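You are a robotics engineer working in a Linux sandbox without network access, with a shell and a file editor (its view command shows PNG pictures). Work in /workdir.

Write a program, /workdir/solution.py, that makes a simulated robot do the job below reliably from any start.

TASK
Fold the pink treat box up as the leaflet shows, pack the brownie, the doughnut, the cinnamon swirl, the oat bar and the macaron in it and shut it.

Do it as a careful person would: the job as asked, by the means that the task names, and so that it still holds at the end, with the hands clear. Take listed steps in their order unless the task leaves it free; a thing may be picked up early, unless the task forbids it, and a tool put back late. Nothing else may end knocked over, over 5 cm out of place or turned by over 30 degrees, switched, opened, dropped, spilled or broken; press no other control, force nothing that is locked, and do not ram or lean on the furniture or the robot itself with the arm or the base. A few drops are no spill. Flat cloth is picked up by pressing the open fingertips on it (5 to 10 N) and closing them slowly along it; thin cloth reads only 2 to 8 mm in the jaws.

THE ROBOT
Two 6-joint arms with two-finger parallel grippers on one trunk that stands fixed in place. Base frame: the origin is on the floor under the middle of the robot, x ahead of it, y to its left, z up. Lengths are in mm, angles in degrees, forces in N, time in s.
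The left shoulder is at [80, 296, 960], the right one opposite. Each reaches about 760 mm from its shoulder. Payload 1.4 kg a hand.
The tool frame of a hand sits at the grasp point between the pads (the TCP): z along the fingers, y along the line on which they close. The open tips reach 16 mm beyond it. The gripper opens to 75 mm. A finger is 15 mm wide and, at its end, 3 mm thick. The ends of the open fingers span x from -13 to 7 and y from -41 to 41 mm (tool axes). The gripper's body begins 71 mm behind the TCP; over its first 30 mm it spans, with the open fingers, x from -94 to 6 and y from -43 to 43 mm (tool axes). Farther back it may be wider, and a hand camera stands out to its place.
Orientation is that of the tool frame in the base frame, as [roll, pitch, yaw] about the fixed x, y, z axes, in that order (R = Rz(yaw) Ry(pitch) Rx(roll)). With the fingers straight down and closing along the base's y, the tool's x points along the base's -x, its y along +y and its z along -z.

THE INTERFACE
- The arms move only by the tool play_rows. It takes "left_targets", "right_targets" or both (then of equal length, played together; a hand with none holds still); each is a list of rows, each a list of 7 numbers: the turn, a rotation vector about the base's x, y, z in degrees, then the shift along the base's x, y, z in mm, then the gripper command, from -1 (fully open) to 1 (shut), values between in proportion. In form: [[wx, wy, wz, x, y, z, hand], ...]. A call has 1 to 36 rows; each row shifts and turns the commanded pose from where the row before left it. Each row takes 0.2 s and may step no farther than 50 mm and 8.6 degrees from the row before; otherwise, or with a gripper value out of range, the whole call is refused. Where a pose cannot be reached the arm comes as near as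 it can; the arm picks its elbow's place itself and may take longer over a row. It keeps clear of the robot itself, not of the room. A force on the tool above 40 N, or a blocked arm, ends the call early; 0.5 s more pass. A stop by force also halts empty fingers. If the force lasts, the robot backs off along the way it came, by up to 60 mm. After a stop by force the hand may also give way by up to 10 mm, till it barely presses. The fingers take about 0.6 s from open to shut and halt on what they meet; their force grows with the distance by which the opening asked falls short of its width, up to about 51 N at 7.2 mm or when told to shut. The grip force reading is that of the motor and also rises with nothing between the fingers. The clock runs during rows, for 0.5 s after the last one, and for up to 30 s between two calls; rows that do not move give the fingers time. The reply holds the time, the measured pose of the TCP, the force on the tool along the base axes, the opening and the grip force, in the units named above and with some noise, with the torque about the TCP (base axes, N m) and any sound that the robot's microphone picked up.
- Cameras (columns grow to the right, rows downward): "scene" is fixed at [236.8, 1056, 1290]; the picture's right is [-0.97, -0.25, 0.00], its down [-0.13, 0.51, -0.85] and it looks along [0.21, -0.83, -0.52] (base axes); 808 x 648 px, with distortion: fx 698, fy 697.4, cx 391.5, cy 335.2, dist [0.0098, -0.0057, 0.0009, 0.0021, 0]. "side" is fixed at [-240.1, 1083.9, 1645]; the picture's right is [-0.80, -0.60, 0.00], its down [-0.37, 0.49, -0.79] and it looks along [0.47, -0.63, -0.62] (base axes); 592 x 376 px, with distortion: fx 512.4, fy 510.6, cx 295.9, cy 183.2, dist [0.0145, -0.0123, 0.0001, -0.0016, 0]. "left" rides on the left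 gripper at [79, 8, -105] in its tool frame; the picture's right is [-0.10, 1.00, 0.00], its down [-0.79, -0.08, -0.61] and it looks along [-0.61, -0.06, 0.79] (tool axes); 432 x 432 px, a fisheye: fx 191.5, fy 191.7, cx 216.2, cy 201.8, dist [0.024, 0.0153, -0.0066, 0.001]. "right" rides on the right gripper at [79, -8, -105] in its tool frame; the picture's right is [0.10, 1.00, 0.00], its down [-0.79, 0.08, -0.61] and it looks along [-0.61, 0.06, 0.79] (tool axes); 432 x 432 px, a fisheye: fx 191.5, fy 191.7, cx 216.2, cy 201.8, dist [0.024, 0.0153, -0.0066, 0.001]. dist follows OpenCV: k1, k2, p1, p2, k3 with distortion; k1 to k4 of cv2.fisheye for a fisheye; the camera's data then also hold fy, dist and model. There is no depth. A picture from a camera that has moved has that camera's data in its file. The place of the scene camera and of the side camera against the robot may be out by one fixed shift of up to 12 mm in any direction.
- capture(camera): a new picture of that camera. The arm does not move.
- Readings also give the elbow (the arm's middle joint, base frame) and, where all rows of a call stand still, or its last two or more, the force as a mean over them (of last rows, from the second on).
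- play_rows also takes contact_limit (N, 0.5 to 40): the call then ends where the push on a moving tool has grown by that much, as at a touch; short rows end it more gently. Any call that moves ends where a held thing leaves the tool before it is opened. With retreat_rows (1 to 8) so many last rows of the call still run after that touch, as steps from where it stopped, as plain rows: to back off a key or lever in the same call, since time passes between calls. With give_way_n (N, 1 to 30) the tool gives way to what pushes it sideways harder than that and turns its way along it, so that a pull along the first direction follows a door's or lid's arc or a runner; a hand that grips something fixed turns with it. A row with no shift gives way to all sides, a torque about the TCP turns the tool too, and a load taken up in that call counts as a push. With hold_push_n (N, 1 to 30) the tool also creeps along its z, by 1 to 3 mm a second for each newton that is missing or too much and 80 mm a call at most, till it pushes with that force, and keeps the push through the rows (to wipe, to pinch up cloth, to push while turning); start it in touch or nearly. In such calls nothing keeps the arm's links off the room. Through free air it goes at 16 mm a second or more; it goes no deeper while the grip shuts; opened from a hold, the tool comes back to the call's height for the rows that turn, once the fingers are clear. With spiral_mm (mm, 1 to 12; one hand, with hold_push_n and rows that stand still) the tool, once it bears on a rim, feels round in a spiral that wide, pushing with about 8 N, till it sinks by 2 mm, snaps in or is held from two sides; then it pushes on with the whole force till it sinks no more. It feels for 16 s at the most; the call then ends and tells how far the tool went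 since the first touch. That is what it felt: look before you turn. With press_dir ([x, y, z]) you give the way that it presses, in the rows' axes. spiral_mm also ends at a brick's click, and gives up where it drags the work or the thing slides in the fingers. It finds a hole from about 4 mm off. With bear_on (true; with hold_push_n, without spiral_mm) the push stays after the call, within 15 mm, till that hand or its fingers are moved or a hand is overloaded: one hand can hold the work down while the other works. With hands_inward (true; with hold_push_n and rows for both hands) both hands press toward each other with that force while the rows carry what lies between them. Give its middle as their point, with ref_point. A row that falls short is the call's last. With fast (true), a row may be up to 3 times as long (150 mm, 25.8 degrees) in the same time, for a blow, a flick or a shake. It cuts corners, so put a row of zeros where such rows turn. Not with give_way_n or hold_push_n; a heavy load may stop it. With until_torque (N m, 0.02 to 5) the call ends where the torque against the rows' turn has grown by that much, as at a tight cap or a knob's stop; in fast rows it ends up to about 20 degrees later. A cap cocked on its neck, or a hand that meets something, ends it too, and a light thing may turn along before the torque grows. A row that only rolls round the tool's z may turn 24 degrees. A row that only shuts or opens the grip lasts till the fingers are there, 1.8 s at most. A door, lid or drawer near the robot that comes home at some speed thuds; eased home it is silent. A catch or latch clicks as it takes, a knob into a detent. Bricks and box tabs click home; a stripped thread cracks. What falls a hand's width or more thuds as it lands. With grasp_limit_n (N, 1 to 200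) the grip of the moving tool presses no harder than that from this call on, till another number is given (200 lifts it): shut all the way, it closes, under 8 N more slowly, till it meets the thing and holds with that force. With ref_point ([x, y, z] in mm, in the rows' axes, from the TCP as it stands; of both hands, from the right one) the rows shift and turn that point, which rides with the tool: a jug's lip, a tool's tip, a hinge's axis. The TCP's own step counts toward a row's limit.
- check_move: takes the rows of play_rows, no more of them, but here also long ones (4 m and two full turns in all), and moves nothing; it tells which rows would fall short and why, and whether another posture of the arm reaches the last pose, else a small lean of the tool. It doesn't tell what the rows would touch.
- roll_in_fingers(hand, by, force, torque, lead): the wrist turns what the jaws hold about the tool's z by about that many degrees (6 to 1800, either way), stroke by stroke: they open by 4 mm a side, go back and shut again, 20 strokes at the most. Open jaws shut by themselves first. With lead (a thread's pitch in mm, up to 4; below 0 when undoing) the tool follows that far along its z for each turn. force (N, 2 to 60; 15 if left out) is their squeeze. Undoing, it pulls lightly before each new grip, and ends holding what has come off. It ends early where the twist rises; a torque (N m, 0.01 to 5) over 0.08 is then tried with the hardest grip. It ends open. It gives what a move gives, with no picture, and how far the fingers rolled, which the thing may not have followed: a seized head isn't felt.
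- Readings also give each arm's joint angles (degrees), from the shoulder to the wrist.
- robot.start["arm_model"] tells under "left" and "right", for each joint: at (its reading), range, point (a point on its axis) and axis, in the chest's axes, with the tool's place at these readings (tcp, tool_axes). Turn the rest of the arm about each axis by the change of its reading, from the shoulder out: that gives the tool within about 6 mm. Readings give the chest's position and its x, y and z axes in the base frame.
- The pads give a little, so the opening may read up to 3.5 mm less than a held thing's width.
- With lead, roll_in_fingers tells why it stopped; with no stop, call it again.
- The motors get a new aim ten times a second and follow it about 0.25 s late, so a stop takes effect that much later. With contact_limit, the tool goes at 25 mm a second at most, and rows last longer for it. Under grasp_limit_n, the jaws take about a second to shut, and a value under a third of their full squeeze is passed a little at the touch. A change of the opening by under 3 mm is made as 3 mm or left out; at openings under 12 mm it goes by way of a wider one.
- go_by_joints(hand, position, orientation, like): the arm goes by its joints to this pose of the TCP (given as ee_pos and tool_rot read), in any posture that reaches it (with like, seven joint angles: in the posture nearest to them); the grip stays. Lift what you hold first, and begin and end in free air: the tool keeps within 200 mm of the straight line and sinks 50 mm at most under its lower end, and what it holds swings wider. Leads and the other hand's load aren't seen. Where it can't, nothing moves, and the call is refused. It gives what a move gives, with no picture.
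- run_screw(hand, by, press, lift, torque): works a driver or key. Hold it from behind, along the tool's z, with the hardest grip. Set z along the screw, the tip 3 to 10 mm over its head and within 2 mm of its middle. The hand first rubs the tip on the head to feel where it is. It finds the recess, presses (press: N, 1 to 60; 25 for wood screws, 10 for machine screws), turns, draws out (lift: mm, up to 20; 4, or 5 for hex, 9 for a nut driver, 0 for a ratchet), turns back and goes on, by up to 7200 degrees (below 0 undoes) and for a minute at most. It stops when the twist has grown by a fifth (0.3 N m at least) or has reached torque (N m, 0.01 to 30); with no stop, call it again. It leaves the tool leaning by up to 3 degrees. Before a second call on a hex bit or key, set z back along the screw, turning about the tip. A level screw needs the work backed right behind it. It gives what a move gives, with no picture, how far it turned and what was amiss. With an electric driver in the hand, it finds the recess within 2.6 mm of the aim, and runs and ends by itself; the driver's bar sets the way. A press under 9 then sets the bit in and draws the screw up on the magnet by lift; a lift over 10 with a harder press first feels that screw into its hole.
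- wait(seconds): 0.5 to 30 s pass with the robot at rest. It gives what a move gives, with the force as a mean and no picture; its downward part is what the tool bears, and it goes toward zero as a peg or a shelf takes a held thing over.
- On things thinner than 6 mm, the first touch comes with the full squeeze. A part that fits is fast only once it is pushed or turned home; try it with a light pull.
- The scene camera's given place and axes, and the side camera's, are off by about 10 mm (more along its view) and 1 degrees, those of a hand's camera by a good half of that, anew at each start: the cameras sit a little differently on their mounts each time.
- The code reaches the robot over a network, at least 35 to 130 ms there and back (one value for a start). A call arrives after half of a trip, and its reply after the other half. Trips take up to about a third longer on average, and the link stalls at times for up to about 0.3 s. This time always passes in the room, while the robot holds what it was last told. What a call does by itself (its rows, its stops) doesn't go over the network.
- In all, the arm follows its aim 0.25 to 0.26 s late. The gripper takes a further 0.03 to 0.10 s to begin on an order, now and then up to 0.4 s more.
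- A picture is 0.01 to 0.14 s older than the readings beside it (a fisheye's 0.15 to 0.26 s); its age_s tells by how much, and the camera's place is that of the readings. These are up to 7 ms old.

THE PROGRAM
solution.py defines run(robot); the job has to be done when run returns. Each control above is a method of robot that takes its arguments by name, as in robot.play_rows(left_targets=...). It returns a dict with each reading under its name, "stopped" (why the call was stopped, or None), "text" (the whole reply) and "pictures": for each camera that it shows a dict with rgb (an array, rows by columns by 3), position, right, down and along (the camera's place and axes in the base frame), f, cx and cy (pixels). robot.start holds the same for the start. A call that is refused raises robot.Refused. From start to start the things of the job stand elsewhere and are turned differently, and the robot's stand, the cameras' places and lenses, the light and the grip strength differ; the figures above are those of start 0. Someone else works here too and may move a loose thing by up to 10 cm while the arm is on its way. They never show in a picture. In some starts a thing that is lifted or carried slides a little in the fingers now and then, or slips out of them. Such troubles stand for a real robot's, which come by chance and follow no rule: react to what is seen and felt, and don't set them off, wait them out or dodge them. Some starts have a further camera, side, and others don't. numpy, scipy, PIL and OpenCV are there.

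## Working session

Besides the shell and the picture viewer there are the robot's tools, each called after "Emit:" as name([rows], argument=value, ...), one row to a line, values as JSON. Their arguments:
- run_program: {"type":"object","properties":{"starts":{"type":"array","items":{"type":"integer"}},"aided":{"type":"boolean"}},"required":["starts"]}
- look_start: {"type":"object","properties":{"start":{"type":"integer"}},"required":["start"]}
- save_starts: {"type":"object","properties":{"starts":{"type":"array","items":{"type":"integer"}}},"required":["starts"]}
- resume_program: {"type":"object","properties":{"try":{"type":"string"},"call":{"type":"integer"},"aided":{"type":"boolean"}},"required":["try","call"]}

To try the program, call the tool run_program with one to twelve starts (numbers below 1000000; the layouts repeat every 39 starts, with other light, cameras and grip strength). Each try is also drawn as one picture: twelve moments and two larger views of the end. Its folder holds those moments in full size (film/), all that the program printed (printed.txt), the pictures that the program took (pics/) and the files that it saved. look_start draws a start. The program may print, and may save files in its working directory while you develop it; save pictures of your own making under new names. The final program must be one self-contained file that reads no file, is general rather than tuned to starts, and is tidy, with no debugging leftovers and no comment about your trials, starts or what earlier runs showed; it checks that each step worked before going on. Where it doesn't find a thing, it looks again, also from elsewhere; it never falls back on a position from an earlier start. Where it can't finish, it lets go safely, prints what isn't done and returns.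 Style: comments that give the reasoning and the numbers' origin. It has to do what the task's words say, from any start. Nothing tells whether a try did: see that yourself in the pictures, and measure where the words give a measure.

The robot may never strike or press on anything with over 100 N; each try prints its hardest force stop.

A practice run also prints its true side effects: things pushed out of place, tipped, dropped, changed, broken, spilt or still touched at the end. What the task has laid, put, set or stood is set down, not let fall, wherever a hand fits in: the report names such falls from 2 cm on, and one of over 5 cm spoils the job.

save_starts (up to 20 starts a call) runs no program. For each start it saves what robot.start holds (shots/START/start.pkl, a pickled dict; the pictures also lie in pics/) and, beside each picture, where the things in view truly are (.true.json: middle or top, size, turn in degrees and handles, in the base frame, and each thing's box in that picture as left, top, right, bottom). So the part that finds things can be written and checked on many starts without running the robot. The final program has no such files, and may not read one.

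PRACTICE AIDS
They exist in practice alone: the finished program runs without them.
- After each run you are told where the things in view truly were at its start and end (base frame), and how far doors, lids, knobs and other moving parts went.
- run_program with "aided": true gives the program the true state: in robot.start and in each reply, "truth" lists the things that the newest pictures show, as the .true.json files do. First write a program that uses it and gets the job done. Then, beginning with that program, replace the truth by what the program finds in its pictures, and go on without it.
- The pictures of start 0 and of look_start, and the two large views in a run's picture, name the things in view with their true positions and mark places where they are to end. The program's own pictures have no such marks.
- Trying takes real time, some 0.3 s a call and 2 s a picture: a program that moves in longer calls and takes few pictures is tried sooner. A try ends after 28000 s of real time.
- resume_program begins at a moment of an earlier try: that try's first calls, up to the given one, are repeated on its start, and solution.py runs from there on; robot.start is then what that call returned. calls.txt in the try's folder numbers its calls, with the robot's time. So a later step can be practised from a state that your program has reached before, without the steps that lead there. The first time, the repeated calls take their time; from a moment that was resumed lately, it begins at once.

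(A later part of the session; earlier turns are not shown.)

Emit:
run_program(starts=[42,45,46,49,50,61,72,87], aided=true)

```text
start 42: the program ran to its end; ended at 1306 s after 783 calls; force stops 0; side effects: none; picture: runs/106_start42/film.png
truly, at the start (base frame, mm): pink treat box middle [379.0, 255.0, 741.0], turned 37.0 degrees; brownie middle [556.0, -131.0, 766.0], turned 115.0 degrees; pink treat box inside top [377.0, 256.0, 743.0], turned 37.0 degrees; doughnut middle [477.0, -161.0, 763.0], turned 111.0 degrees; cinnamon swirl middle [397.0, -192.0, 763.0], turned 151.0 degrees; oat bar middle [498.0, -43.0, 763.0], turned -162.0 degrees; macaron middle [386.0, -86.0, 764.0], turned 111.0 degrees; pink treat box left front ear middle [345.0, 96.0, 741.0], turned to -0.0 degrees (shut 90.0, open 0.0); pink treat box left side middle [281.0, 180.0, 741.0], turned to 0.0 degrees (shut 90.0, open 0.0); pink treat box front wall middle [443.0, 171.0, 741.0], turned to -0.0 degrees (shut 90.0, open 0.0); pink treat box wall top middle [461.0, 147.0, 741.0], turned to -0.0 degrees (shut 90.0, open 0.0); pink treat box inner wall middle [479.0, 124.0, 741.0], turned to -0.0 degrees (shut 90.0, open 0.0); pink treat box left back ear middle [217.0, 263.0, 741.0], turned to 0.0 degrees (shut 90.0, open 0.0); pink treat box back wall middle [314.0, 339.0, 741.0], turned to -0.0 degrees (shut 90.0, open 0.0); pink treat box right front ear middle [540.0, 246.0, 741.0], turned to -0.0 degrees (shut 90.0, open 0.0); pink treat box right side middle [476.0, 330.0, 741.0], turned to -0.0 degrees (shut 90.0, open 0.0)
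truly, at the end (base frame, mm): pink treat box middle [380.0, 82.0, 741.0], turned -2.0 degrees; brownie middle [336.0, 69.0, 757.0], turned 178.0 degrees; pink treat box inside top [380.0, 84.0, 743.0], turned -2.0 degrees; doughnut middle [333.0, 127.0, 754.0], turned 129.0 degrees; cinnamon swirl middle [440.0, 121.0, 754.0], turned 150.0 degrees; oat bar middle [421.0, 63.0, 754.0], turned 179.0 degrees; macaron middle [384.0, 136.0, 755.0], turned 108.0 degrees; pink treat box left back ear middle [315.0, 160.0, 768.0], turned to 89.5 degrees (shut 90.0, open 0.0); pink treat box back wall middle [383.0, 162.0, 768.0], turned to 88.4 degrees (shut 90.0, open 0.0); pink treat box right back ear middle [450.0, 156.0, 768.0], turned to 89.5 degrees (shut 90.0, open 0.0); serving board middle [459.0, -110.0, 746.0], turned 111.0 degrees; pink treat box lid middle [381.0, 89.0, 792.0], turned to 93.3 degrees (shut 90.0, open 0.0); pink treat box left lid wing middle [291.0, 89.0, 772.0], turned to 96.9 degrees (shut 90.0, open 0.0); pink treat box left side middle [284.0, 85.0, 768.0], turned to 89.5 degrees (shut 90.0, open 0.0); pink treat box right lid wing middle [469.0, 83.0, 772.0], turned to 98.6 degrees (shut 90.0, open 0.0); pink treat box right side middle [477.0, 79.0, 768.0], turned to 89.5 degrees (shut 90.0, open 0.0)
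truly, parts that move: pink treat box left front ear turns from 90 (shut) to 0 (open) degrees: -0 at the start, -0.4 to 147.2 on the way, 89.6 at the end; pink treat box left side turns from 90 (shut) to 0 (open) degrees: 0 at the start, 0 to 134.4 on the way, 89.5 at the end; pink treat box front wall turns from 90 (shut) to 0 (open) degrees: -0 at the start, -0.1 to 90.6 on the way, 89.5 at the end; pink treat box wall top turns from 90 (shut) to 0 (open) degrees: -0 at the start, -0.1 to 92.5 on the way, 88 at the end; pink treat box inner wall turns from 90 (shut) to 0 (open) degrees: -0 at the start, -0 to 125.8 on the way, 91.2 at the end; pink treat box left back ear turns from 90 (shut) to 0 (open) degrees: 0 at the start, -0.9 to 152.2 on the way, 89.5 at the end; pink treat box back wall turns from 90 (shut) to 0 (open) degrees: -0 at the start, -0.5 to 90.5 on the way, 88.4 at the end; pink treat box right front ear turns from 90 (shut) to 0 (open) degrees: -0 at the start, -0.5 to 153.1 on the way, 89.6 at the end

start 45: the program ran to its end; ended at 1278 s after 765 calls; force stops 0; side effects: none; picture: runs/106_start45/film.png
truly, at the start (base frame, mm): pink treat box middle [454.0, 242.0, 741.0], turned 27.0 degrees; brownie middle [376.0, -36.0, 766.0], turned -79.0 degrees; pink treat box inside top [453.0, 244.0, 743.0], turned 27.0 degrees; doughnut middle [459.0, -25.0, 763.0], turned -83.0 degrees; cinnamon swirl middle [544.0, -14.0, 763.0], turned -43.0 degrees; oat bar middle [412.0, -135.0, 763.0], turned 4.0 degrees; macaron middle [531.0, -119.0, 764.0], turned -83.0 degrees; pink treat box left side middle [344.0, 187.0, 741.0], turned to 0.0 degrees (shut 90.0, open 0.0); serving board middle [465.0, -80.0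, 746.0], turned -83.0 degrees; pink treat box left back ear middle [297.0, 281.0, 741.0], turned to 0.0 degrees (shut 90.0, open 0.0); pink treat box left front ear middle [391.0, 93.0, 741.0], turned to -0.0 degrees (shut 90.0, open 0.0); pink treat box back wall middle [406.0, 337.0, 741.0], turned to -0.0 degrees (shut 90.0, open 0.0); pink treat box left lid wing middle [259.0, 379.0, 741.0], turned to 0.0 degrees (shut 90.0, open 0.0); pink treat box front wall middle [501.0, 148.0, 741.0], turned to -0.0 degrees (shut 90.0, open 0.0); pink treat box wall top middle [515.0, 121.0, 741.0], turned to -0.0 degrees (shut 90.0, open 0.0); pink treat box inner wall middle [528.0, 95.0, 741.0], turned to -0.0 degrees (shut 90.0, open 0.0)
truly, at the end (base frame, mm): pink treat box middle [396.0, 125.0, 741.0], turned -1.0 degrees; brownie middle [351.0, 106.0, 757.0], turned -1.0 degrees; pink treat box inside top [396.0, 126.0, 743.0], turned -1.0 degrees; doughnut middle [348.0, 164.0, 754.0], turned -81.0 degrees; cinnamon swirl middle [444.0, 159.0, 754.0], turned 32.0 degrees; oat bar middle [434.0, 104.0, 754.0], turned -1.0 degrees; macaron middle [398.0, 174.0, 755.0], turned -8.0 degrees; pink treat box left back ear middle [330.0, 202.0, 768.0], turned to 89.5 degrees (shut 90.0, open 0.0); pink treat box back wall middle [398.0, 205.0, 768.0], turned to 87.7 degrees (shut 90.0, open 0.0); pink treat box right back ear middle [465.0, 199.0, 768.0], turned to 89.5 degrees (shut 90.0, open 0.0); pink treat box lid middle [396.0, 132.0, 794.0], turned to 92.8 degrees (shut 90.0, open 0.0); pink treat box left lid wing middle [307.0, 130.0, 774.0], turned to 96.5 degrees (shut 90.0, open 0.0); pink treat box left side middle [299.0, 126.0, 768.0], turned to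 89.4 degrees (shut 90.0, open 0.0); pink treat box right lid wing middle [485.0, 127.0, 774.0], turned to 98.7 degrees (shut 90.0, open 0.0); pink treat box right side middle [493.0, 123.0, 768.0], turned to 89.4 degrees (shut 90.0, open 0.0); serving board middle [465.0, -80.0, 746.0], turned -83.0 degrees
truly, parts that move: pink treat box left side turns from 90 (shut) to 0 (open) degrees: 0 at the start, 0 to 134.6 on the way, 89.4 at the end; pink treat box left back ear turns from 90 (shut) to 0 (open) degrees: 0 at the start, -0.7 to 153.7 on the way, 89.5 at the end; pink treat box left front ear turns from 90 (shut) to 0 (open) degrees: -0 at the start, -0.6 to 153.7 on the way, 89.6 at the end; pink treat box back wall turns from 90 (shut) to 0 (open) degrees: -0 at the start, -0.8 to 90.5 on the way, 87.7 at the end; pink treat box left lid wing turns from 90 (shut) to 0 (open) degrees: 0 at the start, 0 to 163.2 on the way, 96.5 at the end; pink treat box front wall turns from 90 (shut) to 0 (open) degrees: -0 at the start, -0.1 to 90.8 on the way, 89.5 at the end; pink treat box wall top turns from 90 (shut) to 0 (open) degrees: -0 at the start, -0.1 to 90.5 on the way, 87.9 at the end; pink treat box inner wall turns from 90 (shut) to 0 (open) degrees: -0 at the start, -0 to 125.4 on the way, 91.3 at the end

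start 46: the program ran to its end; ended at 1531 s after 921 calls; force stops 3, the hardest at 44 N; side effects: none; picture: runs/106_start46/film.png
truly, at the start (base frame, mm): pink treat box middle [416.0, 268.0, 741.0], turned 38.0 degrees; brownie middle [547.0, -131.0, 766.0], turned 101.0 degrees; pink treat box inside top [415.0, 269.0, 743.0], turned 38.0 degrees; doughnut middle [463.0, -143.0, 763.0], turned 98.0 degrees; cinnamon swirl middle [378.0, -154.0, 763.0], turned 137.0 degrees; oat bar middle [510.0, -32.0, 763.0], turned -176.0 degrees; macaron middle [391.0, -48.0, 764.0], turned 97.0 degrees; pink treat box left side middle [318.0, 193.0, 741.0], turned to 0.0 degrees (shut 90.0, open 0.0); pink treat box left front ear middle [382.0, 109.0, 741.0], turned to -0.0 degrees (shut 90.0, open 0.0); pink treat box left back ear middle [254.0, 276.0, 741.0], turned to 0.0 degrees (shut 90.0, open 0.0); pink treat box front wall middle [480.0, 184.0, 741.0], turned to -0.0 degrees (shut 90.0, open 0.0); pink treat box back wall middle [351.0, 351.0, 741.0], turned to -0.0 degrees (shut 90.0, open 0.0); pink treat box wall top middle [499.0, 160.0, 741.0], turned to -0.0 degrees (shut 90.0, open 0.0); pink treat box left lid wing middle [199.0, 365.0, 741.0], turned to 0.0 degrees (shut 90.0, open 0.0); pink treat box inner wall middle [516.0, 137.0, 741.0], turned to -0.0 degrees (shut 90.0, open 0.0); pink treat box lid middle [290.0, 431.0, 741.0], turned to -0.0 degrees (shut 90.0, open 0.0)
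truly, at the end (base frame, mm): pink treat box middle [386.0, 146.0, 741.0], turned 11.0 degrees; brownie middle [346.0, 116.0, 757.0], turned -169.0 degrees; pink treat box inside top [386.0, 148.0, 743.0], turned 11.0 degrees; doughnut middle [323.0, 170.0, 754.0], turned 110.0 degrees; cinnamon swirl middle [431.0, 187.0, 754.0], turned 43.0 degrees; oat bar middle [427.0, 131.0, 754.0], turned -169.0 degrees; macaron middle [376.0, 193.0, 755.0], turned 20.0 degrees; pink treat box lid flap middle [374.0, 212.0, 947.0], turned to 4.3 degrees (shut 90.0, open 0.0); pink treat box lid middle [369.0, 238.0, 855.0], turned to 53.4 degrees (shut 90.0, open 0.0); pink treat box left lid wing middle [283.0, 201.0, 853.0], turned to 92.5 degrees (shut 90.0, open 0.0); pink treat box right lid wing middle [461.0, 234.0, 853.0], turned to 96.7 degrees (shut 90.0, open 0.0); pink treat box back wall middle [368.0, 240.0, 762.0], turned to 51.3 degrees (shut 90.0, open 0.0); pink treat box left back ear middle [305.0, 208.0, 768.0], turned to 88.6 degrees (shut 90.0, open 0.0); pink treat box right back ear middle [438.0, 233.0, 768.0], turned to 89.1 degrees (shut 90.0, open 0.0); pink treat box left side middle [291.0, 128.0, 768.0], turned to 89.2 degrees (shut 90.0, open 0.0); pink treat box right side middle [481.0, 164.0, 768.0], turned to 89.4 degrees (shut 90.0, open 0.0)
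truly, parts that move: pink treat box left side turns from 90 (shut) to 0 (open) degrees: 0 at the start, 0 to 134.6 on the way, 89.2 at the end; pink treat box left front ear turns from 90 (shut) to 0 (open) degrees: -0 at the start, -0.6 to 152 on the way, 89.6 at the end; pink treat box left back ear turns from 90 (shut) to 0 (open) degrees: 0 at the start, -0.6 to 153.1 on the way, 88.6 at the end; pink treat box front wall turns from 90 (shut) to 0 (open) degrees: -0 at the start, -0.1 to 90.9 on the way, 89.5 at the end; pink treat box back wall turns from 90 (shut) to 0 (open) degrees: -0 at the start, -0.8 to 90.6 on the way, 51.3 at the end; pink treat box wall top turns from 90 (shut) to 0 (open) degrees: -0 at the start, -0.1 to 93.8 on the way, 89.3 at the end; pink treat box left lid wing turns from 90 (shut) to 0 (open) degrees: 0 at the start, 0 to 160.3 on the way, 92.5 at the end; pink treat box inner wall turns from 90 (shut) to 0 (open) degrees: -0 at the start, -0 to 124.4 on the way, 89.9 at the end
pack treat 2 of 5: left arm: stopped in row 1 (left hand): the held thing left the tool; the commanded pose is now the measured one
shut the lid: left arm: stopped in row 21 (left hand): the force on the tool passed its limit at 41 N (the readings are from after the stop); the commanded pose is now the measured one
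shut the lid: left arm: stopped in row 19 (left hand): the force on the tool passed its limit at 44 N (the readings are from after the stop); the commanded pose is now the measured one
shut the lid: the lid stands at only 50 degrees
shut the lid: left arm: stopped in row 3 (left hand): the force on the tool passed its limit at 41 N (the readings are from after the stop); the commanded pose is now the measured one
FAIL shut the lid

start 49: the program ran to its end; ended at 1410 s after 882 calls; force stops 0; side effects: none; picture: runs/106_start49/film.png
truly, at the start (base frame, mm): pink treat box middle [435.0, 113.0, 741.0], turned 4.0 degrees; brownie middle [411.0, -189.0, 766.0], turned -87.0 degrees; pink treat box inside top [435.0, 115.0, 743.0], turned 4.0 degrees; doughnut middle [496.0, -190.0, 763.0], turned -91.0 degrees; cinnamon swirl middle [581.0, -192.0, 763.0], turned -51.0 degrees; oat bar middle [432.0, -292.0, 763.0], turned -4.0 degrees; macaron middle [552.0, -295.0, 764.0], turned -91.0 degrees; serving board middle [493.0, -245.0, 746.0], turned -91.0 degrees; pink treat box left side middle [312.0, 104.0, 741.0], turned to -0.0 degrees (shut 90.0, open 0.0); pink treat box inner wall middle [446.0, -52.0, 741.0], turned to -0.0 degrees (shut 90.0, open 0.0); pink treat box left front ear middle [319.0, 0.0, 741.0], turned to -0.0 degrees (shut 90.0, open 0.0); pink treat box wall top middle [444.0, -22.0, 741.0], turned to -0.0 degrees (shut 90.0, open 0.0); pink treat box left back ear middle [305.0, 209.0, 741.0], turned to 0.0 degrees (shut 90.0, open 0.0); pink treat box front wall middle [442.0, 8.0, 741.0], turned to -0.0 degrees (shut 90.0, open 0.0); pink treat box back wall middle [427.0, 219.0, 741.0], turned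 to -0.0 degrees (shut 90.0, open 0.0); pink treat box left lid wing middle [308.0, 314.0, 741.0], turned to 0.0 degrees (shut 90.0, open 0.0)
truly, at the end (base frame, mm): pink treat box middle [404.0, 86.0, 741.0], turned -3.0 degrees; brownie middle [358.0, 70.0, 757.0], turned -4.0 degrees; pink treat box inside top [404.0, 88.0, 743.0], turned -3.0 degrees; doughnut middle [356.0, 128.0, 754.0], turned -83.0 degrees; cinnamon swirl middle [462.0, 124.0, 754.0], turned -40.0 degrees; oat bar middle [441.0, 63.0, 754.0], turned -3.0 degrees; macaron middle [405.0, 134.0, 755.0], turned -19.0 degrees; serving board middle [493.0, -246.0, 746.0], turned -91.0 degrees; pink treat box left back ear middle [341.0, 165.0, 768.0], turned to 89.5 degrees (shut 90.0, open 0.0); pink treat box back wall middle [408.0, 166.0, 768.0], turned to 87.7 degrees (shut 90.0, open 0.0); pink treat box right back ear middle [475.0, 158.0, 768.0], turned to 89.5 degrees (shut 90.0, open 0.0); pink treat box lid middle [404.0, 93.0, 793.0], turned to 93.2 degrees (shut 90.0, open 0.0); pink treat box left lid wing middle [314.0, 95.0, 773.0], turned to 95.1 degrees (shut 90.0, open 0.0); pink treat box left side middle [307.0, 91.0, 768.0], turned to 89.4 degrees (shut 90.0, open 0.0); pink treat box right lid wing middle [493.0, 85.0, 773.0], turned to 98.0 degrees (shut 90.0, open 0.0); pink treat box right side middle [501.0, 81.0, 768.0], turned to 89.6 degrees (shut 90.0, open 0.0)
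truly, parts that move: pink treat box left side turns from 90 (shut) to 0 (open) degrees: -0 at the start, -0 to 134.8 on the way, 89.4 at the end; pink treat box inner wall turns from 90 (shut) to 0 (open) degrees: -0 at the start, -0 to 125.6 on the way, 90.6 at the end; pink treat box left front ear turns from 90 (shut) to 0 (open) degrees: -0 at the start, -0.8 to 152.5 on the way, 89.6 at the end; pink treat box wall top turns from 90 (shut) to 0 (open) degrees: -0 at the start, -0.1 to 92.7 on the way, 88.6 at the end; pink treat box left back ear turns from 90 (shut) to 0 (open) degrees: 0 at the start, -0.9 to 153.8 on the way, 89.5 at the end; pink treat box front wall turns from 90 (shut) to 0 (open) degrees: -0 at the start, -0.1 to 90.6 on the way, 89.5 at the end; pink treat box back wall turns from 90 (shut) to 0 (open) degrees: -0 at the start, -0.6 to 90.5 on the way, 87.7 at the end; pink treat box left lid wing turns from 90 (shut) to 0 (open) degrees: 0 at the start, 0 to 161.3 on the way, 95.1 at the end
fold the right side: the box is out of reach
pack treat 2 of 5: right arm: stopped in row 9 (right hand): the held thing left the tool; the commanded pose is now the measured one
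pack treat 2 of 5: right arm: stopped in row 16 (right hand): the held thing left the tool; the commanded pose is now the measured one

start 50: the program ran to its end; ended at 1264 s after 781 calls; force stops 0; side effects: none; picture: runs/106_start50/film.png
truly, at the start (base frame, mm): pink treat box middle [429.0, 221.0, 741.0], turned -16.0 degrees; brownie middle [323.0, -75.0, 766.0], turned -82.0 degrees; pink treat box inside top [430.0, 223.0, 743.0], turned -16.0 degrees; doughnut middle [408.0, -68.0, 763.0], turned -86.0 degrees; cinnamon swirl middle [493.0, -62.0, 763.0], turned -46.0 degrees; oat bar middle [354.0, -176.0, 763.0], turned 1.0 degrees; macaron middle [474.0, -167.0, 764.0], turned -86.0 degrees; pink treat box left front ear middle [282.0, 155.0, 741.0], turned to -0.0 degrees (shut 90.0, open 0.0); pink treat box wall top middle [391.0, 91.0, 741.0], turned to -0.0 degrees (shut 90.0, open 0.0); pink treat box front wall middle [400.0, 120.0, 741.0], turned to -0.0 degrees (shut 90.0, open 0.0); pink treat box inner wall middle [383.0, 63.0, 741.0], turned to -0.0 degrees (shut 90.0, open 0.0); pink treat box left side middle [311.0, 256.0, 741.0], turned to 0.0 degrees (shut 90.0, open 0.0); pink treat box right front ear middle [518.0, 86.0, 741.0], turned to -0.0 degrees (shut 90.0, open 0.0); pink treat box left back ear middle [341.0, 357.0, 741.0], turned to 0.0 degrees (shut 90.0, open 0.0); pink treat box right side middle [548.0, 187.0, 741.0], turned to 0.0 degrees (shut 90.0, open 0.0); pink treat box back wall middle [459.0, 323.0, 741.0], turned to -0.0 degrees (shut 90.0, open 0.0)
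truly, at the end (base frame, mm): pink treat box middle [381.0, 100.0, 741.0], turned -1.0 degrees; brownie middle [336.0, 84.0, 757.0], turned -1.0 degrees; pink treat box inside top [381.0, 102.0, 743.0], turned -1.0 degrees; doughnut middle [332.0, 140.0, 754.0], turned -84.0 degrees; cinnamon swirl middle [438.0, 138.0, 754.0], turned -31.0 degrees; oat bar middle [417.0, 78.0, 754.0], turned -1.0 degrees; macaron middle [385.0, 151.0, 755.0], turned -11.0 degrees; pink treat box left back ear middle [315.0, 178.0, 768.0], turned to 89.5 degrees (shut 90.0, open 0.0); pink treat box back wall middle [383.0, 180.0, 768.0], turned to 87.8 degrees (shut 90.0, open 0.0); pink treat box right back ear middle [450.0, 175.0, 768.0], turned to 89.5 degrees (shut 90.0, open 0.0); serving board middle [410.0, -123.0, 746.0], turned -86.0 degrees; pink treat box lid middle [381.0, 107.0, 792.0], turned to 93.9 degrees (shut 90.0, open 0.0); pink treat box left lid wing middle [291.0, 107.0, 772.0], turned to 95.9 degrees (shut 90.0, open 0.0); pink treat box left side middle [284.0, 102.0, 768.0], turned to 89.6 degrees (shut 90.0, open 0.0); pink treat box right lid wing middle [470.0, 103.0, 772.0], turned to 99.1 degrees (shut 90.0, open 0.0); pink treat box right side middle [477.0, 98.0, 768.0], turned to 89.9 degrees (shut 90.0, open 0.0)
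truly, parts that move: pink treat box left front ear turns from 90 (shut) to 0 (open) degrees: -0 at the start, -0.6 to 154.2 on the way, 89.6 at the end; pink treat box wall top turns from 90 (shut) to 0 (open) degrees: -0 at the start, -0.1 to 91.9 on the way, 88.1 at the end; pink treat box front wall turns from 90 (shut) to 0 (open) degrees: -0 at the start, -0.1 to 90.7 on the way, 89.5 at the end; pink treat box inner wall turns from 90 (shut) to 0 (open) degrees: -0 at the start, -0 to 122.9 on the way, 91.1 at the end; pink treat box left side turns from 90 (shut) to 0 (open) degrees: 0 at the start, 0 to 134.7 on the way, 89.6 at the end; pink treat box right front ear turns from 90 (shut) to 0 (open) degrees: -0 at the start, -0.3 to 152.9 on the way, 89.6 at the end; pink treat box left back ear turns from 90 (shut) to 0 (open) degrees: 0 at the start, -0.6 to 153.5 on the way, 89.5 at the end; pink treat box right side turns from 90 (shut) to 0 (open) degrees: 0 at the start, 0 to 134.4 on the way, 89.9 at the end

start 61: the program ran to its end; ended at 1341 s after 795 calls; force stops 0; side effects: none; picture: runs/106_start61/film.png
truly, at the start (base frame, mm): pink treat box middle [447.0, 167.0, 741.0], turned -4.0 degrees; brownie middle [363.0, -135.0, 766.0], turned -83.0 degrees; pink treat box inside top [447.0, 169.0, 743.0], turned -4.0 degrees; doughnut middle [447.0, -130.0, 763.0], turned -87.0 degrees; cinnamon swirl middle [532.0, -125.0, 763.0], turned -47.0 degrees; oat bar middle [392.0, -237.0, 763.0], turned 0.0 degrees; macaron middle [511.0, -230.0, 764.0], turned -87.0 degrees; pink treat box left side middle [324.0, 175.0, 741.0], turned to 0.0 degrees (shut 90.0, open 0.0); pink treat box left front ear middle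 [317.0, 70.0, 741.0], turned to -0.0 degrees (shut 90.0, open 0.0); serving board middle [449.0, -185.0, 746.0], turned -87.0 degrees; pink treat box front wall middle [440.0, 61.0, 741.0], turned to -0.0 degrees (shut 90.0, open 0.0); pink treat box left back ear middle [331.0, 280.0, 741.0], turned to 0.0 degrees (shut 90.0, open 0.0); pink treat box wall top middle [438.0, 31.0, 741.0], turned to -0.0 degrees (shut 90.0, open 0.0); pink treat box inner wall middle [436.0, 2.0, 741.0], turned to -0.0 degrees (shut 90.0, open 0.0); pink treat box back wall middle [454.0, 272.0, 741.0], turned to -0.0 degrees (shut 90.0, open 0.0); pink treat box left lid wing middle [348.0, 383.0, 741.0], turned to 0.0 degrees (shut 90.0, open 0.0)
truly, at the end (base frame, mm): pink treat box middle [410.0, 79.0, 741.0], turned -2.0 degrees; brownie middle [364.0, 59.0, 757.0], turned -2.0 degrees; pink treat box inside top [410.0, 81.0, 743.0], turned -2.0 degrees; doughnut middle [362.0, 122.0, 754.0], turned -88.0 degrees; cinnamon swirl middle [469.0, 120.0, 754.0], turned -34.0 degrees; oat bar middle [450.0, 56.0, 754.0], turned -2.0 degrees; macaron middle [413.0, 130.0, 755.0], turned -15.0 degrees; serving board middle [449.0, -185.0, 746.0], turned -87.0 degrees; pink treat box left back ear middle [345.0, 157.0, 768.0], turned to 89.5 degrees (shut 90.0, open 0.0); pink treat box back wall middle [412.0, 159.0, 768.0], turned to 88.0 degrees (shut 90.0, open 0.0); pink treat box right back ear middle [480.0, 153.0, 768.0], turned to 89.5 degrees (shut 90.0, open 0.0); pink treat box left lid wing middle [319.0, 86.0, 772.0], turned to 93.8 degrees (shut 90.0, open 0.0); pink treat box lid middle [410.0, 86.0, 793.0], turned to 93.4 degrees (shut 90.0, open 0.0); pink treat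 box left side middle [313.0, 82.0, 768.0], turned to 89.5 degrees (shut 90.0, open 0.0); pink treat box wall top middle [407.0, 3.0, 795.0], turned to 88.1 degrees (shut 90.0, open 0.0); pink treat box left front ear middle [340.0, 5.0, 768.0], turned to 89.6 degrees (shut 90.0, open 0.0)
truly, parts that move: pink treat box left side turns from 90 (shut) to 0 (open) degrees: 0 at the start, 0 to 134.6 on the way, 89.5 at the end; pink treat box left front ear turns from 90 (shut) to 0 (open) degrees: -0 at the start, -0.5 to 154 on the way, 89.6 at the end; pink treat box front wall turns from 90 (shut) to 0 (open) degrees: -0 at the start, -0.1 to 90.8 on the way, 89.5 at the end; pink treat box left back ear turns from 90 (shut) to 0 (open) degrees: 0 at the start, -0.5 to 153.1 on the way, 89.5 at the end; pink treat box wall top turns from 90 (shut) to 0 (open) degrees: -0 at the start, -0.1 to 92.7 on the way, 88.1 at the end; pink treat box inner wall turns from 90 (shut) to 0 (open) degrees: -0 at the start, -0 to 125.2 on the way, 91.1 at the end; pink treat box back wall turns from 90 (shut) to 0 (open) degrees: -0 at the start, -0.6 to 90.5 on the way, 88 at the end; pink treat box left lid wing turns from 90 (shut) to 0 (open) degrees: 0 at the start, 0 to 158.5 on the way, 93.8 at the end

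start 72: the program ran to its end; ended at 1339 s after 784 calls; force stops 0; side effects: none; picture: runs/106_start72/film.png
truly, at the start (base frame, mm): pink treat box middle [400.0, 278.0, 741.0], turned 7.0 degrees; brownie middle [222.0, -67.0, 766.0], turned -76.0 degrees; pink treat box inside top [400.0, 279.0, 743.0], turned 7.0 degrees; doughnut middle [305.0, -51.0, 763.0], turned -80.0 degrees; cinnamon swirl middle [389.0, -36.0, 763.0], turned -40.0 degrees; oat bar middle [263.0, -164.0, 763.0], turned 7.0 degrees; macaron middle [381.0, -142.0, 764.0], turned -80.0 degrees; serving board middle [313.0, -106.0, 746.0], turned -80.0 degrees; pink treat box left front ear middle [292.0, 158.0, 741.0], turned to -0.0 degrees (shut 90.0, open 0.0); pink treat box wall top middle [418.0, 143.0, 741.0], turned to -0.0 degrees (shut 90.0, open 0.0); pink treat box inner wall middle [421.0, 114.0, 741.0], turned to -0.0 degrees (shut 90.0, open 0.0); pink treat box front wall middle [414.0, 173.0, 741.0], turned to -0.0 degrees (shut 90.0, open 0.0); pink treat box left side middle [278.0, 262.0, 741.0], turned to 0.0 degrees (shut 90.0, open 0.0); pink treat box right front ear middle [536.0, 189.0, 741.0], turned to -0.0 degrees (shut 90.0, open 0.0); pink treat box left back ear middle [265.0, 366.0, 741.0], turned to 0.0 degrees (shut 90.0, open 0.0); pink treat box right side middle [523.0, 293.0, 741.0], turned to 0.0 degrees (shut 90.0, open 0.0)
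truly, at the end (base frame, mm): pink treat box middle [391.0, 106.0, 741.0], turned -2.0 degrees; brownie middle [345.0, 89.0, 757.0], turned 178.0 degrees; pink treat box inside top [391.0, 108.0, 743.0], turned -2.0 degrees; doughnut middle [341.0, 147.0, 754.0], turned -80.0 degrees; cinnamon swirl middle [450.0, 144.0, 754.0], turned -40.0 degrees; oat bar middle [427.0, 85.0, 754.0], turned -3.0 degrees; macaron middle [393.0, 152.0, 755.0], turned -7.0 degrees; pink treat box left back ear middle [326.0, 184.0, 768.0], turned to 89.5 degrees (shut 90.0, open 0.0); pink treat box back wall middle [394.0, 186.0, 768.0], turned to 87.7 degrees (shut 90.0, open 0.0); pink treat box right back ear middle [461.0, 180.0, 768.0], turned to 89.5 degrees (shut 90.0, open 0.0); serving board middle [313.0, -106.0, 746.0], turned -80.0 degrees; pink treat box lid middle [391.0, 113.0, 793.0], turned to 93.5 degrees (shut 90.0, open 0.0); pink treat box left lid wing middle [302.0, 113.0, 773.0], turned to 96.8 degrees (shut 90.0, open 0.0); pink treat box left side middle [294.0, 109.0, 768.0], turned to 89.5 degrees (shut 90.0, open 0.0); pink treat box right lid wing middle [480.0, 107.0, 773.0], turned to 97.7 degrees (shut 90.0, open 0.0); pink treat box right side middle [488.0, 103.0, 768.0], turned to 89.6 degrees (shut 90.0, open 0.0)
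truly, parts that move: pink treat box left front ear turns from 90 (shut) to 0 (open) degrees: -0 at the start, -0.2 to 155.6 on the way, 89.6 at the end; pink treat box wall top turns from 90 (shut) to 0 (open) degrees: -0 at the start, -0.1 to 93.6 on the way, 88.3 at the end; pink treat box inner wall turns from 90 (shut) to 0 (open) degrees: -0 at the start, -0.1 to 125.4 on the way, 90.9 at the end; pink treat box front wall turns from 90 (shut) to 0 (open) degrees: -0 at the start, -0.1 to 90.8 on the way, 89.5 at the end; pink treat box left side turns from 90 (shut) to 0 (open) degrees: 0 at the start, 0 to 134.3 on the way, 89.5 at the end; pink treat box right front ear turns from 90 (shut) to 0 (open) degrees: -0 at the start, -0.8 to 154.4 on the way, 89.6 at the end; pink treat box left back ear turns from 90 (shut) to 0 (open) degrees: 0 at the start, -0.3 to 152.7 on the way, 89.5 at the end; pink treat box right side turns from 90 (shut) to 0 (open) degrees: 0 at the start, 0 to 134.8 on the way, 89.6 at the end

start 87: the program ran to its end; ended at 1319 s after 797 calls; force stops 0; side effects: none; picture: runs/106_start87/film.png
truly, at the start (base frame, mm): pink treat box middle [522.0, 224.0, 741.0], turned -35.0 degrees; brownie middle [401.0, -80.0, 766.0], turned -85.0 degrees; pink treat box inside top [523.0, 225.0, 743.0], turned -35.0 degrees; doughnut middle [486.0, -79.0, 763.0], turned -89.0 degrees; cinnamon swirl middle [571.0, -78.0, 763.0], turned -49.0 degrees; oat bar middle [426.0, -183.0, 763.0], turned -2.0 degrees; macaron middle [546.0, -181.0, 764.0], turned -89.0 degrees; pink treat box left front ear middle [361.0, 207.0, 741.0], turned to -0.0 degrees (shut 90.0, open 0.0); pink treat box inner wall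 middle [428.0, 88.0, 741.0], turned to -0.0 degrees (shut 90.0, open 0.0); pink treat box wall top middle [445.0, 112.0, 741.0], turned to -0.0 degrees (shut 90.0, open 0.0); pink treat box front wall middle [462.0, 136.0, 741.0], turned to -0.0 degrees (shut 90.0, open 0.0); pink treat box left side middle [420.0, 293.0, 741.0], turned to 0.0 degrees (shut 90.0, open 0.0); pink treat box right front ear middle [563.0, 67.0, 741.0], turned to -0.0 degrees (shut 90.0, open 0.0); serving board middle [485.0, -134.0, 746.0], turned -89.0 degrees; pink treat box right side middle [623.0, 154.0, 741.0], turned to 0.0 degrees (shut 90.0, open 0.0); pink treat box left back ear middle [480.0, 380.0, 741.0], turned to 0.0 degrees (shut 90.0, open 0.0)
truly, at the end (base frame, mm): pink treat box middle [406.0, 94.0, 741.0], turned -2.0 degrees; brownie middle [361.0, 77.0, 757.0], turned -1.0 degrees; pink treat box inside top [406.0, 96.0, 743.0], turned -2.0 degrees; doughnut middle [357.0, 137.0, 754.0], turned -89.0 degrees; cinnamon swirl middle [465.0, 133.0, 754.0], turned -34.0 degrees; oat bar middle [443.0, 73.0, 754.0], turned -2.0 degrees; macaron middle [406.0, 140.0, 755.0], turned -16.0 degrees; pink treat box left back ear middle [341.0, 172.0, 768.0], turned to 89.5 degrees (shut 90.0, open 0.0); pink treat box back wall middle [408.0, 174.0, 768.0], turned to 87.8 degrees (shut 90.0, open 0.0); pink treat box right back ear middle [475.0, 168.0, 768.0], turned to 89.5 degrees (shut 90.0, open 0.0); serving board middle [485.0, -134.0, 746.0], turned -89.0 degrees; pink treat box left lid wing middle [316.0, 101.0, 772.0], turned to 97.6 degrees (shut 90.0, open 0.0); pink treat box lid middle [406.0, 101.0, 792.0], turned to 94.3 degrees (shut 90.0, open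 0.0); pink treat box left side middle [309.0, 97.0, 768.0], turned to 89.6 degrees (shut 90.0, open 0.0); pink treat box right lid wing middle [495.0, 96.0, 772.0], turned to 98.3 degrees (shut 90.0, open 0.0); pink treat box right side middle [502.0, 91.0, 768.0], turned to 89.8 degrees (shut 90.0, open 0.0)
truly, parts that move: pink treat box left front ear turns from 90 (shut) to 0 (open) degrees: -0 at the start, -1.4 to 154.3 on the way, 89.6 at the end; pink treat box inner wall turns from 90 (shut) to 0 (open) degrees: -0 at the start, -0 to 125 on the way, 91.1 at the end; pink treat box wall top turns from 90 (shut) to 0 (open) degrees: -0 at the start, -0.2 to 93.5 on the way, 88.1 at the end; pink treat box front wall turns from 90 (shut) to 0 (open) degrees: -0 at the start, -0.1 to 90.8 on the way, 89.5 at the end; pink treat box left side turns from 90 (shut) to 0 (open) degrees: 0 at the start, 0 to 135.5 on the way, 89.6 at the end; pink treat box right front ear turns from 90 (shut) to 0 (open) degrees: -0 at the start, -1 to 154 on the way, 89.6 at the end; pink treat box right side turns from 90 (shut) to 0 (open) degrees: 0 at the start, 0 to 135 on the way, 89.8 at the end; pink treat box left back ear turns from 90 (shut) to 0 (open) degrees: 0 at the start, -1.5 to 153.3 on the way, 89.5 at the end
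```

```bash
cd /workdir; for r in runs/106_*; do tools/lg $(basename $r) | cut -c1-230; done
```

```text
## 106_start42
1306 FINISHED
1306 DONE shut the lid RS=90 LS=90 RBE=90 LBE=90 RFE=90 LFE=90 FW=90 WT=88 IW=91 BW=88 LID=93 RW=99 LW=97 FL=87 388,83,-3 m(2,54,15/110) c(59,41,14/152) d(-49,43,14/131) o(42,-18,14/181) b(-44,-15,17/180)
## 106_start45
1278 FINISHED
1278 DONE shut the lid RS=89 LS=89 RBE=90 LBE=90 RFE=90 LFE=90 FW=90 WT=88 IW=91 BW=88 LID=93 RW=99 LW=96 FL=87 391,126,-1 m(1,49,15/-7) c(47,35,14/33) d(-49,38,14/-80) o(38,-20,14/0) b(-45,-20,17/0)
## 106_start46
1089 PRINT pack treat 2 of 5: left arm: stopped in row 1 (left hand): the held thing left the tool; the commanded pose is now the measured one
1313 PRINT shut the lid: left arm: stopped in row 21 (left hand): the force on the tool passed its limit at 41 N (the readings are from after the stop
1378 PRINT shut the lid: left arm: stopped in row 19 (left hand): the force on the tool passed its limit at 44 N (the readings are from after the stop
1483 PRINT shut the lid: the lid stands at only 50 degrees
1515 PRINT shut the lid: left arm: stopped in row 3 (left hand): the force on the tool passed its limit at 41 N (the readings are from after the stop)
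1531 PRINT FAIL shut the lid
1260 DONE pack treat 5 of 5 RS=89 LS=90 RBE=88 LBE=88 RFE=90 LFE=90 FW=90 WT=88 IW=91 BW=28 RW=98 LW=95 FL=46 389,140,0 m(-1,49,15/9) c(49,39,14/33) d(-54,41,14/99) o(36,-21,14/-180) b(-45,-20,17/180)
## 106_start49
82 PRINT fold the right side: the box is out of reach
1114 PRINT pack treat 2 of 5: right arm: stopped in row 9 (right hand): the held thing left the tool; the commanded pose is now the measured one
1159 PRINT pack treat 2 of 5: right arm: stopped in row 16 (right hand): the held thing left the tool; the commanded pose is now the measured one
1410 FINISHED
1410 DONE shut the lid RS=90 LS=89 RBE=90 LBE=90 RFE=90 LFE=90 FW=90 WT=89 IW=91 BW=88 LID=93 RW=98 LW=95 FL=87 402,90,-3 m(-2,48,15/-16) c(56,41,14/-37) d(-50,39,14/-80) o(38,-21,14/0) b(-45,-18,17/-1)
## 106_start50
1264 FINISHED
1264 DONE shut the lid RS=90 LS=90 RBE=90 LBE=90 RFE=90 LFE=90 FW=90 WT=88 IW=91 BW=88 LID=94 RW=99 LW=96 FL=86 387,101,-1 m(3,51,15/-10) c(56,39,14/-30) d(-50,39,14/-83) o(36,-21,14/0) b(-45,-17,17/0)
## 106_start61
1341 FINISHED
1341 DONE shut the lid RS=90 LS=90 RBE=90 LBE=90 RFE=90 LFE=90 FW=90 WT=88 IW=91 BW=88 LID=93 RW=98 LW=94 FL=86 410,76,-3 m(1,51,15/-13) c(58,43,14/-32) d(-49,41,14/-86) o(41,-22,14/0) b(-45,-22,17/0)
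## 106_start72
1339 FINISHED
1339 DONE shut the lid RS=90 LS=90 RBE=90 LBE=90 RFE=90 LFE=90 FW=90 WT=88 IW=91 BW=88 LID=94 RW=98 LW=97 FL=86 386,104,-3 m(0,46,15/-5) c(58,40,14/-38) d(-51,39,14/-78) o(37,-20,14/-1) b(-45,-19,17/180)
## 106_start87
1319 FINISHED
1319 DONE shut the lid RS=90 LS=90 RBE=90 LBE=90 RFE=90 LFE=90 FW=90 WT=88 IW=91 BW=88 LID=94 RW=98 LW=98 FL=86 416,91,-2 m(-2,46,15/-14) c(58,41,14/-32) d(-50,41,14/-87) o(38,-20,14/0) b(-44,-19,17/1)
```

```bash
cd /workdir && cat src/8c_shut.py; tools/lg 106_start46 20 | cut -c1-170 | head -34; tools/lg 106_start45 20 | cut -c1-170 | head -24
```

```text
# ------------------------------------------------------------------------------- shutting

class Lid:
    """Shuts the lid.  The left hand pushes it from behind; the right hand first keeps the box
    from sliding away and then serves as a shoehorn for the flap."""

    HORN = vec(-10, 0, 16)          # the corner of the right fingertips that is lowest when canted

    def __init__(self, box, left, right):
        self.box, self.left, self.right = box, left, right
        self.back = Hinge(box, left, (0, 79), 90,
                          [(-20, 150, 70), (-40, 10, 160), (-40, 0, 100), (0, -130, 56)])
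        self.front = Hinge(box, right, (10, 79), -90,
                           [(-45, 160, 35), (5, 190, 76), (-28, 141, 48)], CANTS[4:])

    def pushing(self, angle, r, lean, force=0.0, wall=90.0, off=0.0):
        """The left fingertips on the lid's back, r from its hinge."""
        normal = polar(wall + angle - 90)
        spot = 53.2 * polar(wall) + r * polar(wall + angle) + (CARD + off) * normal + (0, CARD / 2)
        return self.back.at(lean, *spot, TIP, *force * normal[::-1]), 0

    def horn(self, lean, u, z, force=0.0):
        return self.front.at(lean, u, z, self.HORN, 0, force), 0

    def swing_over(self):
        """Raise the lid and hold it 30 degrees short of shut."""
        box, left, right = self.box, self.left, self.right
        wall, angle = box.angles["back wall"], box.angles["lid"]

        def under(wall, lean, depth, off=0.0):
            """The side of the fingers against the lid's far edge, that far up from their tips."""
            edge = 53.2 * polar(wall) + 149.3 * polar(wall + angle)
            spot = edge - depth * polar(lean + 90) + (finger_thickness(depth) + off) * polar(lean)
            return self.back.at(lean, *spot), 0

        low = wall + angle < 65
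        height = 165 if low else 235

        def behind():
            return (under(wall, -20, 40, 40) if low else self.pushing(angle, 115, -40, 0, wall, 30))[0]

        # From behind the lid the camera would see only its shadowed side, so it looks from above.
        box.approach(left, lambda: left.above(behind(), height), 0, height)
        left.travel(behind(), 0, height)
        self.front.approach(-45, 185, 40, self.HORN, 0, 90)
        right.follow([self.horn(-45, 160, 35)])
        box.expect({"back wall": (48, 20, 90), "lid": (35, 0, 70)})     # if it has to be let go
        if low:
            left.follow([under(wall + (75 - wall - angle) * k, -20 - 20 * k, 40 - 10 * k)
                         for k in np.linspace(0, 1, 10)], pace=20)
        left.follow([self.pushing(angle, 115, -40), self.pushing(angle, 70, -40, 1.5)], pace=20)
        box.pose = box.pose @ shift(0, -6, 0)       # it has slid up to the right hand
        left.follow([self.pushing(a, 70 + 0.7 * a, a / 6 - 40, 2.5 - a / 50)
                     for a in np.linspace(angle + 5, 60, 12)]
                    # Back toward the hinge, to leave room; the crease takes 150 N mm.
                    + [self.pushing(60, r, -30, 150 / r) for r in np.linspace(110, 35, 8)], pace=12)

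    def tuck(self):
        """Bend the flap under, and let it slide down the right fingers into the box."""
        box, left, right = self.box, self.left, self.right

        def flap_edge():
            angle = box.angles["back wall"] + box.angles["lid"]
            return ((53.2 * polar(box.angles["back wall"]) + 147.8 * polar(angle)
                     + 44 * polar(angle + box.angles["flap"])) * (-1, 1) + (0, CARD / 2))

        box.expect({"back wall": (88, 84, 90), "lid": (66, 45, 75), "flap": (57, 30, 80)})
        right.follow([self.horn(-45, 225, 45), self.horn(-35, 225, 100)])
        box.look(right)
        right.follow([self.horn(-10, *flap_edge() + (30, 0)), self.horn(5, *flap_edge() + (18, -12))])
        box.look(right)
        u, z = flap_edge() + (6, -12)
        # The fingertips end 8 mm inside the front wall and 9 mm below its top.
        right.follow([self.horn(5 - 30 * k, u + (141 - u) * k, z + (63 - z) * k ** 0.7, 3.5 * k)
                      for k in np.linspace(0, 1, 16)] + [self.horn(-25, 141, 63, 3.5)] * 3
                     + [self.horn(-28, 141, 48, 3.5)] * 3, pace=6)
        left.follow([self.pushing(a, r, -30, 4) for a, r in ((62, 50), (64, 65), (68, 70), (76, 74),
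                                                            (83, 78), (83, 78))], pace=3)
        right.follow([self.horn(-35, 155, 70, 1), self.horn(-35, 190, 110)], pace=12)
        right.park()

    def press_home(self):
        left = self.left
        left.follow([self.pushing(a, r, -10, 3) for a, r in ((83, 100), (85, 120), (91, 120))], pace=4)
        left.link.wait(5)                           # the creases set meanwhile
        left.follow([(shift(0, 0, z) @ left.now, 0) for z in (10, 80)], pace=10)
        left.park()

    def look_from_front(self):
        """From low before the box, a lid that has come up again stands out against the table."""
        self.right.travel(self.horn(-35, 225, 70)[0], 0, 100)
        self.box.look(self.right)
## 106_start46
1261 == 20 shut the lid (call 773)
1270 look l swing_over+18 #101 d5 n188 a0.97 z0.9 err -6.9,3.6,0.4
1272 look l swing_over+18 #102 d2 n186 a0.98 z1.4 err -7.2,5.5,0.3
1280 look r swing_over+20 #103 d10 n151 a0.98 z0.9 err -6.7,-4.5,0.1
1285 look r swing_over+20 #104 d5 n111 a0.96 z-1.9 err -3.6,-1.3,0.5
1286 m r swing_over+21 p1,-79,34 e1,-1,1 F-2,-1,1 g0.0/39 | 394,145,0
1289 m l swing_over+24 p-0,122,164 e-0,3,-3 F1,2,-1 g0.0/37 | 394,145,0 LID=7 FL=57
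1290 m l swing_over+26 p-0,82,127 e-0,2,1 F-1,1,2 g0.0/38 | 394,145,0 BW=88
1295 m l swing_over+28 p1,45,77 e-1,-4,5 F-0,0,3 g0.0/37 | 394,143,0 LID=67
1297 m r tuck+10 p-1,-143,97 e-1,1,-0 F-0,-0,-1 g0.0/39 | 394,143,0
1298 look r tuck+11 #105 d9 n154 a0.97 z-0.3 err -5.6,-1.6,0.3 BW=91(88) LID=64(67) FL=59(56)
1300 m r tuck+12 p0,-110,78 e-0,1,1 F-2,-3,0 g0.0/39 | 394,143,0
1302 look r tuck+13 #106 d3 n77 a0.96 z0.1 err -2.6,-3.5,0.2 BW=89(88) LID=67(67) FL=59(56)
1309 m r tuck+16 p0,-62,55 e-2,-12,3 F-4,-15,23 g0.0/39 | 396,149,2 BW=90 LID=65 FL=89
1313 m l tuck+19 p-1,42,76 e-2,36,13 F3,6,16 g0.1/1 | 396,150,2 RBE=95 WT=91 IW=89
1313 PRINT shut the lid: left arm: stopped in row 21 (left hand): the force on the tool passed its limit at 41 N (the readings are from after the stop
1336 look l swing_over+18 #107 d1 n188 a0.97 z-0.4 err -3.3,-0.4,0.7 BW=47(49) LID=43(39) FL=52(57)
1338 look l swing_over+18 #108 d2 n245 a0.97 z-0.6 err -1.5,-0.6,0.8 BW=46(49) LID=43(39) FL=53(57)
1346 look r swing_over+20 #109 d4 n129 a0.98 z-0.3 err -3.3,-2.9,0.2 BW=47(49) LID=43(39) FL=53(57)
1351 look r swing_over+20 #110 d3 n84 a0.96 z0.3 err -5.0,-3.3,-0.6 BW=46(49) LID=42(39) FL=53(57)
1352 m r swing_over+21 p-1,-79,32 e-2,-1,-1 F-2,-2,1 g0.0/41 | 396,152,2
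1355 m l swing_over+26 p-1,31,112 e-1,-2,3 F-3,-1,4 g0.0/41 | 396,152,2 BW=80 LID=58
1360 m l swing_over+28 p1,45,77 e-1,-4,4 F-2,-1,3 g0.0/41 | 396,152,2 BW=85 LID=72
1362 m r tuck+10 p-0,-144,96 e-1,-0,-2 F0,0,-1 g0.0/40 | 396,152,2
1363 look r tuck+11 #111 d10 n160 a0.97 z-0.1 err -5.7,-1.3,-0.1 BW=89(85) LID=68(72) FL=59(56)
1365 m r tuck+12 p0,-109,71 e-0,1,0 F-3,-4,-1 g0.0/41 | 396,152,2
1366 look r tuck+13 #112 d5 n54 a0.97 z0.4 err -2.6,-3.9,0.7 BW=88(85) LID=69(72) FL=61(56)
1373 m r tuck+16 p1,-63,54 e-1,-13,3 F-5,-16,23 g0.0/41 | 398,161,3 BW=90 LID=65 FL=84
1378 m l tuck+19 p-1,44,76 e-2,38,13 F1,5,13 g0.0/0 | 399,163,4 LBE=92 BW=88 LID=68 FL=79
1378 PRINT shut the lid: left arm: stopped in row 19 (left hand): the force on the tool passed its limit at 44 N (the readings are from after the stop
1401 look l swing_over+18 #113 d2 n273 a0.97 z-0.5 err -3.0,-0.2,0.4 BW=49(50) LID=43(42) FL=58(57)
1403 look l swing_over+18 #114 d1 n281 a0.97 z0.1 err -3.6,0.5,0.3 BW=49(50) LID=43(42) FL=58(57)
1411 look r swing_over+20 #115 d4 n123 a0.97 z0.8 err -5.8,-2.2,0.2 BW=48(50) LID=45(42) FL=58(57)
## 106_start45
1186 == 20 shut the lid (call 729)
1194 look l swing_over+18 #104 d5 n180 a0.97 z1.2 err -7.4,5.7,0.5
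1197 look l swing_over+18 #105 d1 n187 a0.98 z0.9 err -6.8,5.8,0.4
1204 look r swing_over+20 #106 d7 n127 a0.98 z-0.7 err -4.5,-1.0,0.3
1210 look r swing_over+20 #107 d3 n90 a0.95 z-2.6 err -5.1,2.2,-0.2
1211 m r swing_over+21 p-0,-80,32 e-1,-1,-0 F-2,-3,1 g0.0/36 | 396,139,0
1215 m l swing_over+24 p0,122,164 e0,4,-3 F2,2,-0 g0.0/37 | 396,140,0 LID=7 FL=57
1217 m l swing_over+26 p-1,81,127 e-1,2,-0 F-1,0,2 g0.0/38 | 396,139,0
1222 m l swing_over+28 p0,45,77 e-1,-5,4 F1,-1,4 g0.0/38 | 396,138,0 RBE=90 BW=89 LID=66
1224 m r tuck+10 p0,-143,96 e-1,1,-1 F2,-0,-1 g0.0/36 | 396,138,0
1225 look r tuck+11 #108 d8 n144 a0.93 z-1.5 err -5.3,2.1,-0.2 BW=88(89) LID=67(66) FL=59(56)
1227 m r tuck+12 p0,-107,79 e-0,0,1 F-3,-4,0 g0.0/36 | 396,138,0
1228 look r tuck+13 #109 d1 n64 a0.98 z0.9 err -5.0,0.8,-0.1 BW=91(89) LID=65(66) FL=56(56)
1235 m r tuck+16 p-0,-56,49 e-2,-6,-3 F-0,-0,0 g0.0/36 | 397,140,0 BW=85 LID=71 FL=98
1240 m l tuck+19 p-1,8,71 e-2,2,8 F1,8,15 g0.0/38 | 396,128,-1 BW=90 LID=74 FL=113
1242 m r tuck+21 p2,-110,106 e1,-1,-1 F-1,-1,-1 g0.0/36 | 396,127,-1 LID=80 FL=97
1253 m l press_home+2 p0,-38,55 e-1,1,2 F-3,2,2 g0.0/38 | 396,125,-1 LID=92 FL=87
1261 m l press_home+4 p1,-37,133 e1,0,-2 F2,-0,-2 g0.0/37 | 396,125,-1
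1272 look r look_from_front+3 #110 d13 n276 a0.98 z-2.1 err -4.6,1.5,-0.3 BW=89(88) LID=91(93) FL=88(87)
1278 DONE shut the lid RS=89 LS=89 RBE=90 LBE=90 RFE=90 LFE=90 FW=90 WT=88 IW=91 BW=88 LID=93 RW=99 LW=96 FL=87 391,126,-1 m(1,49,15/-7) c(47,35,14/33
1278 FINISHED
```

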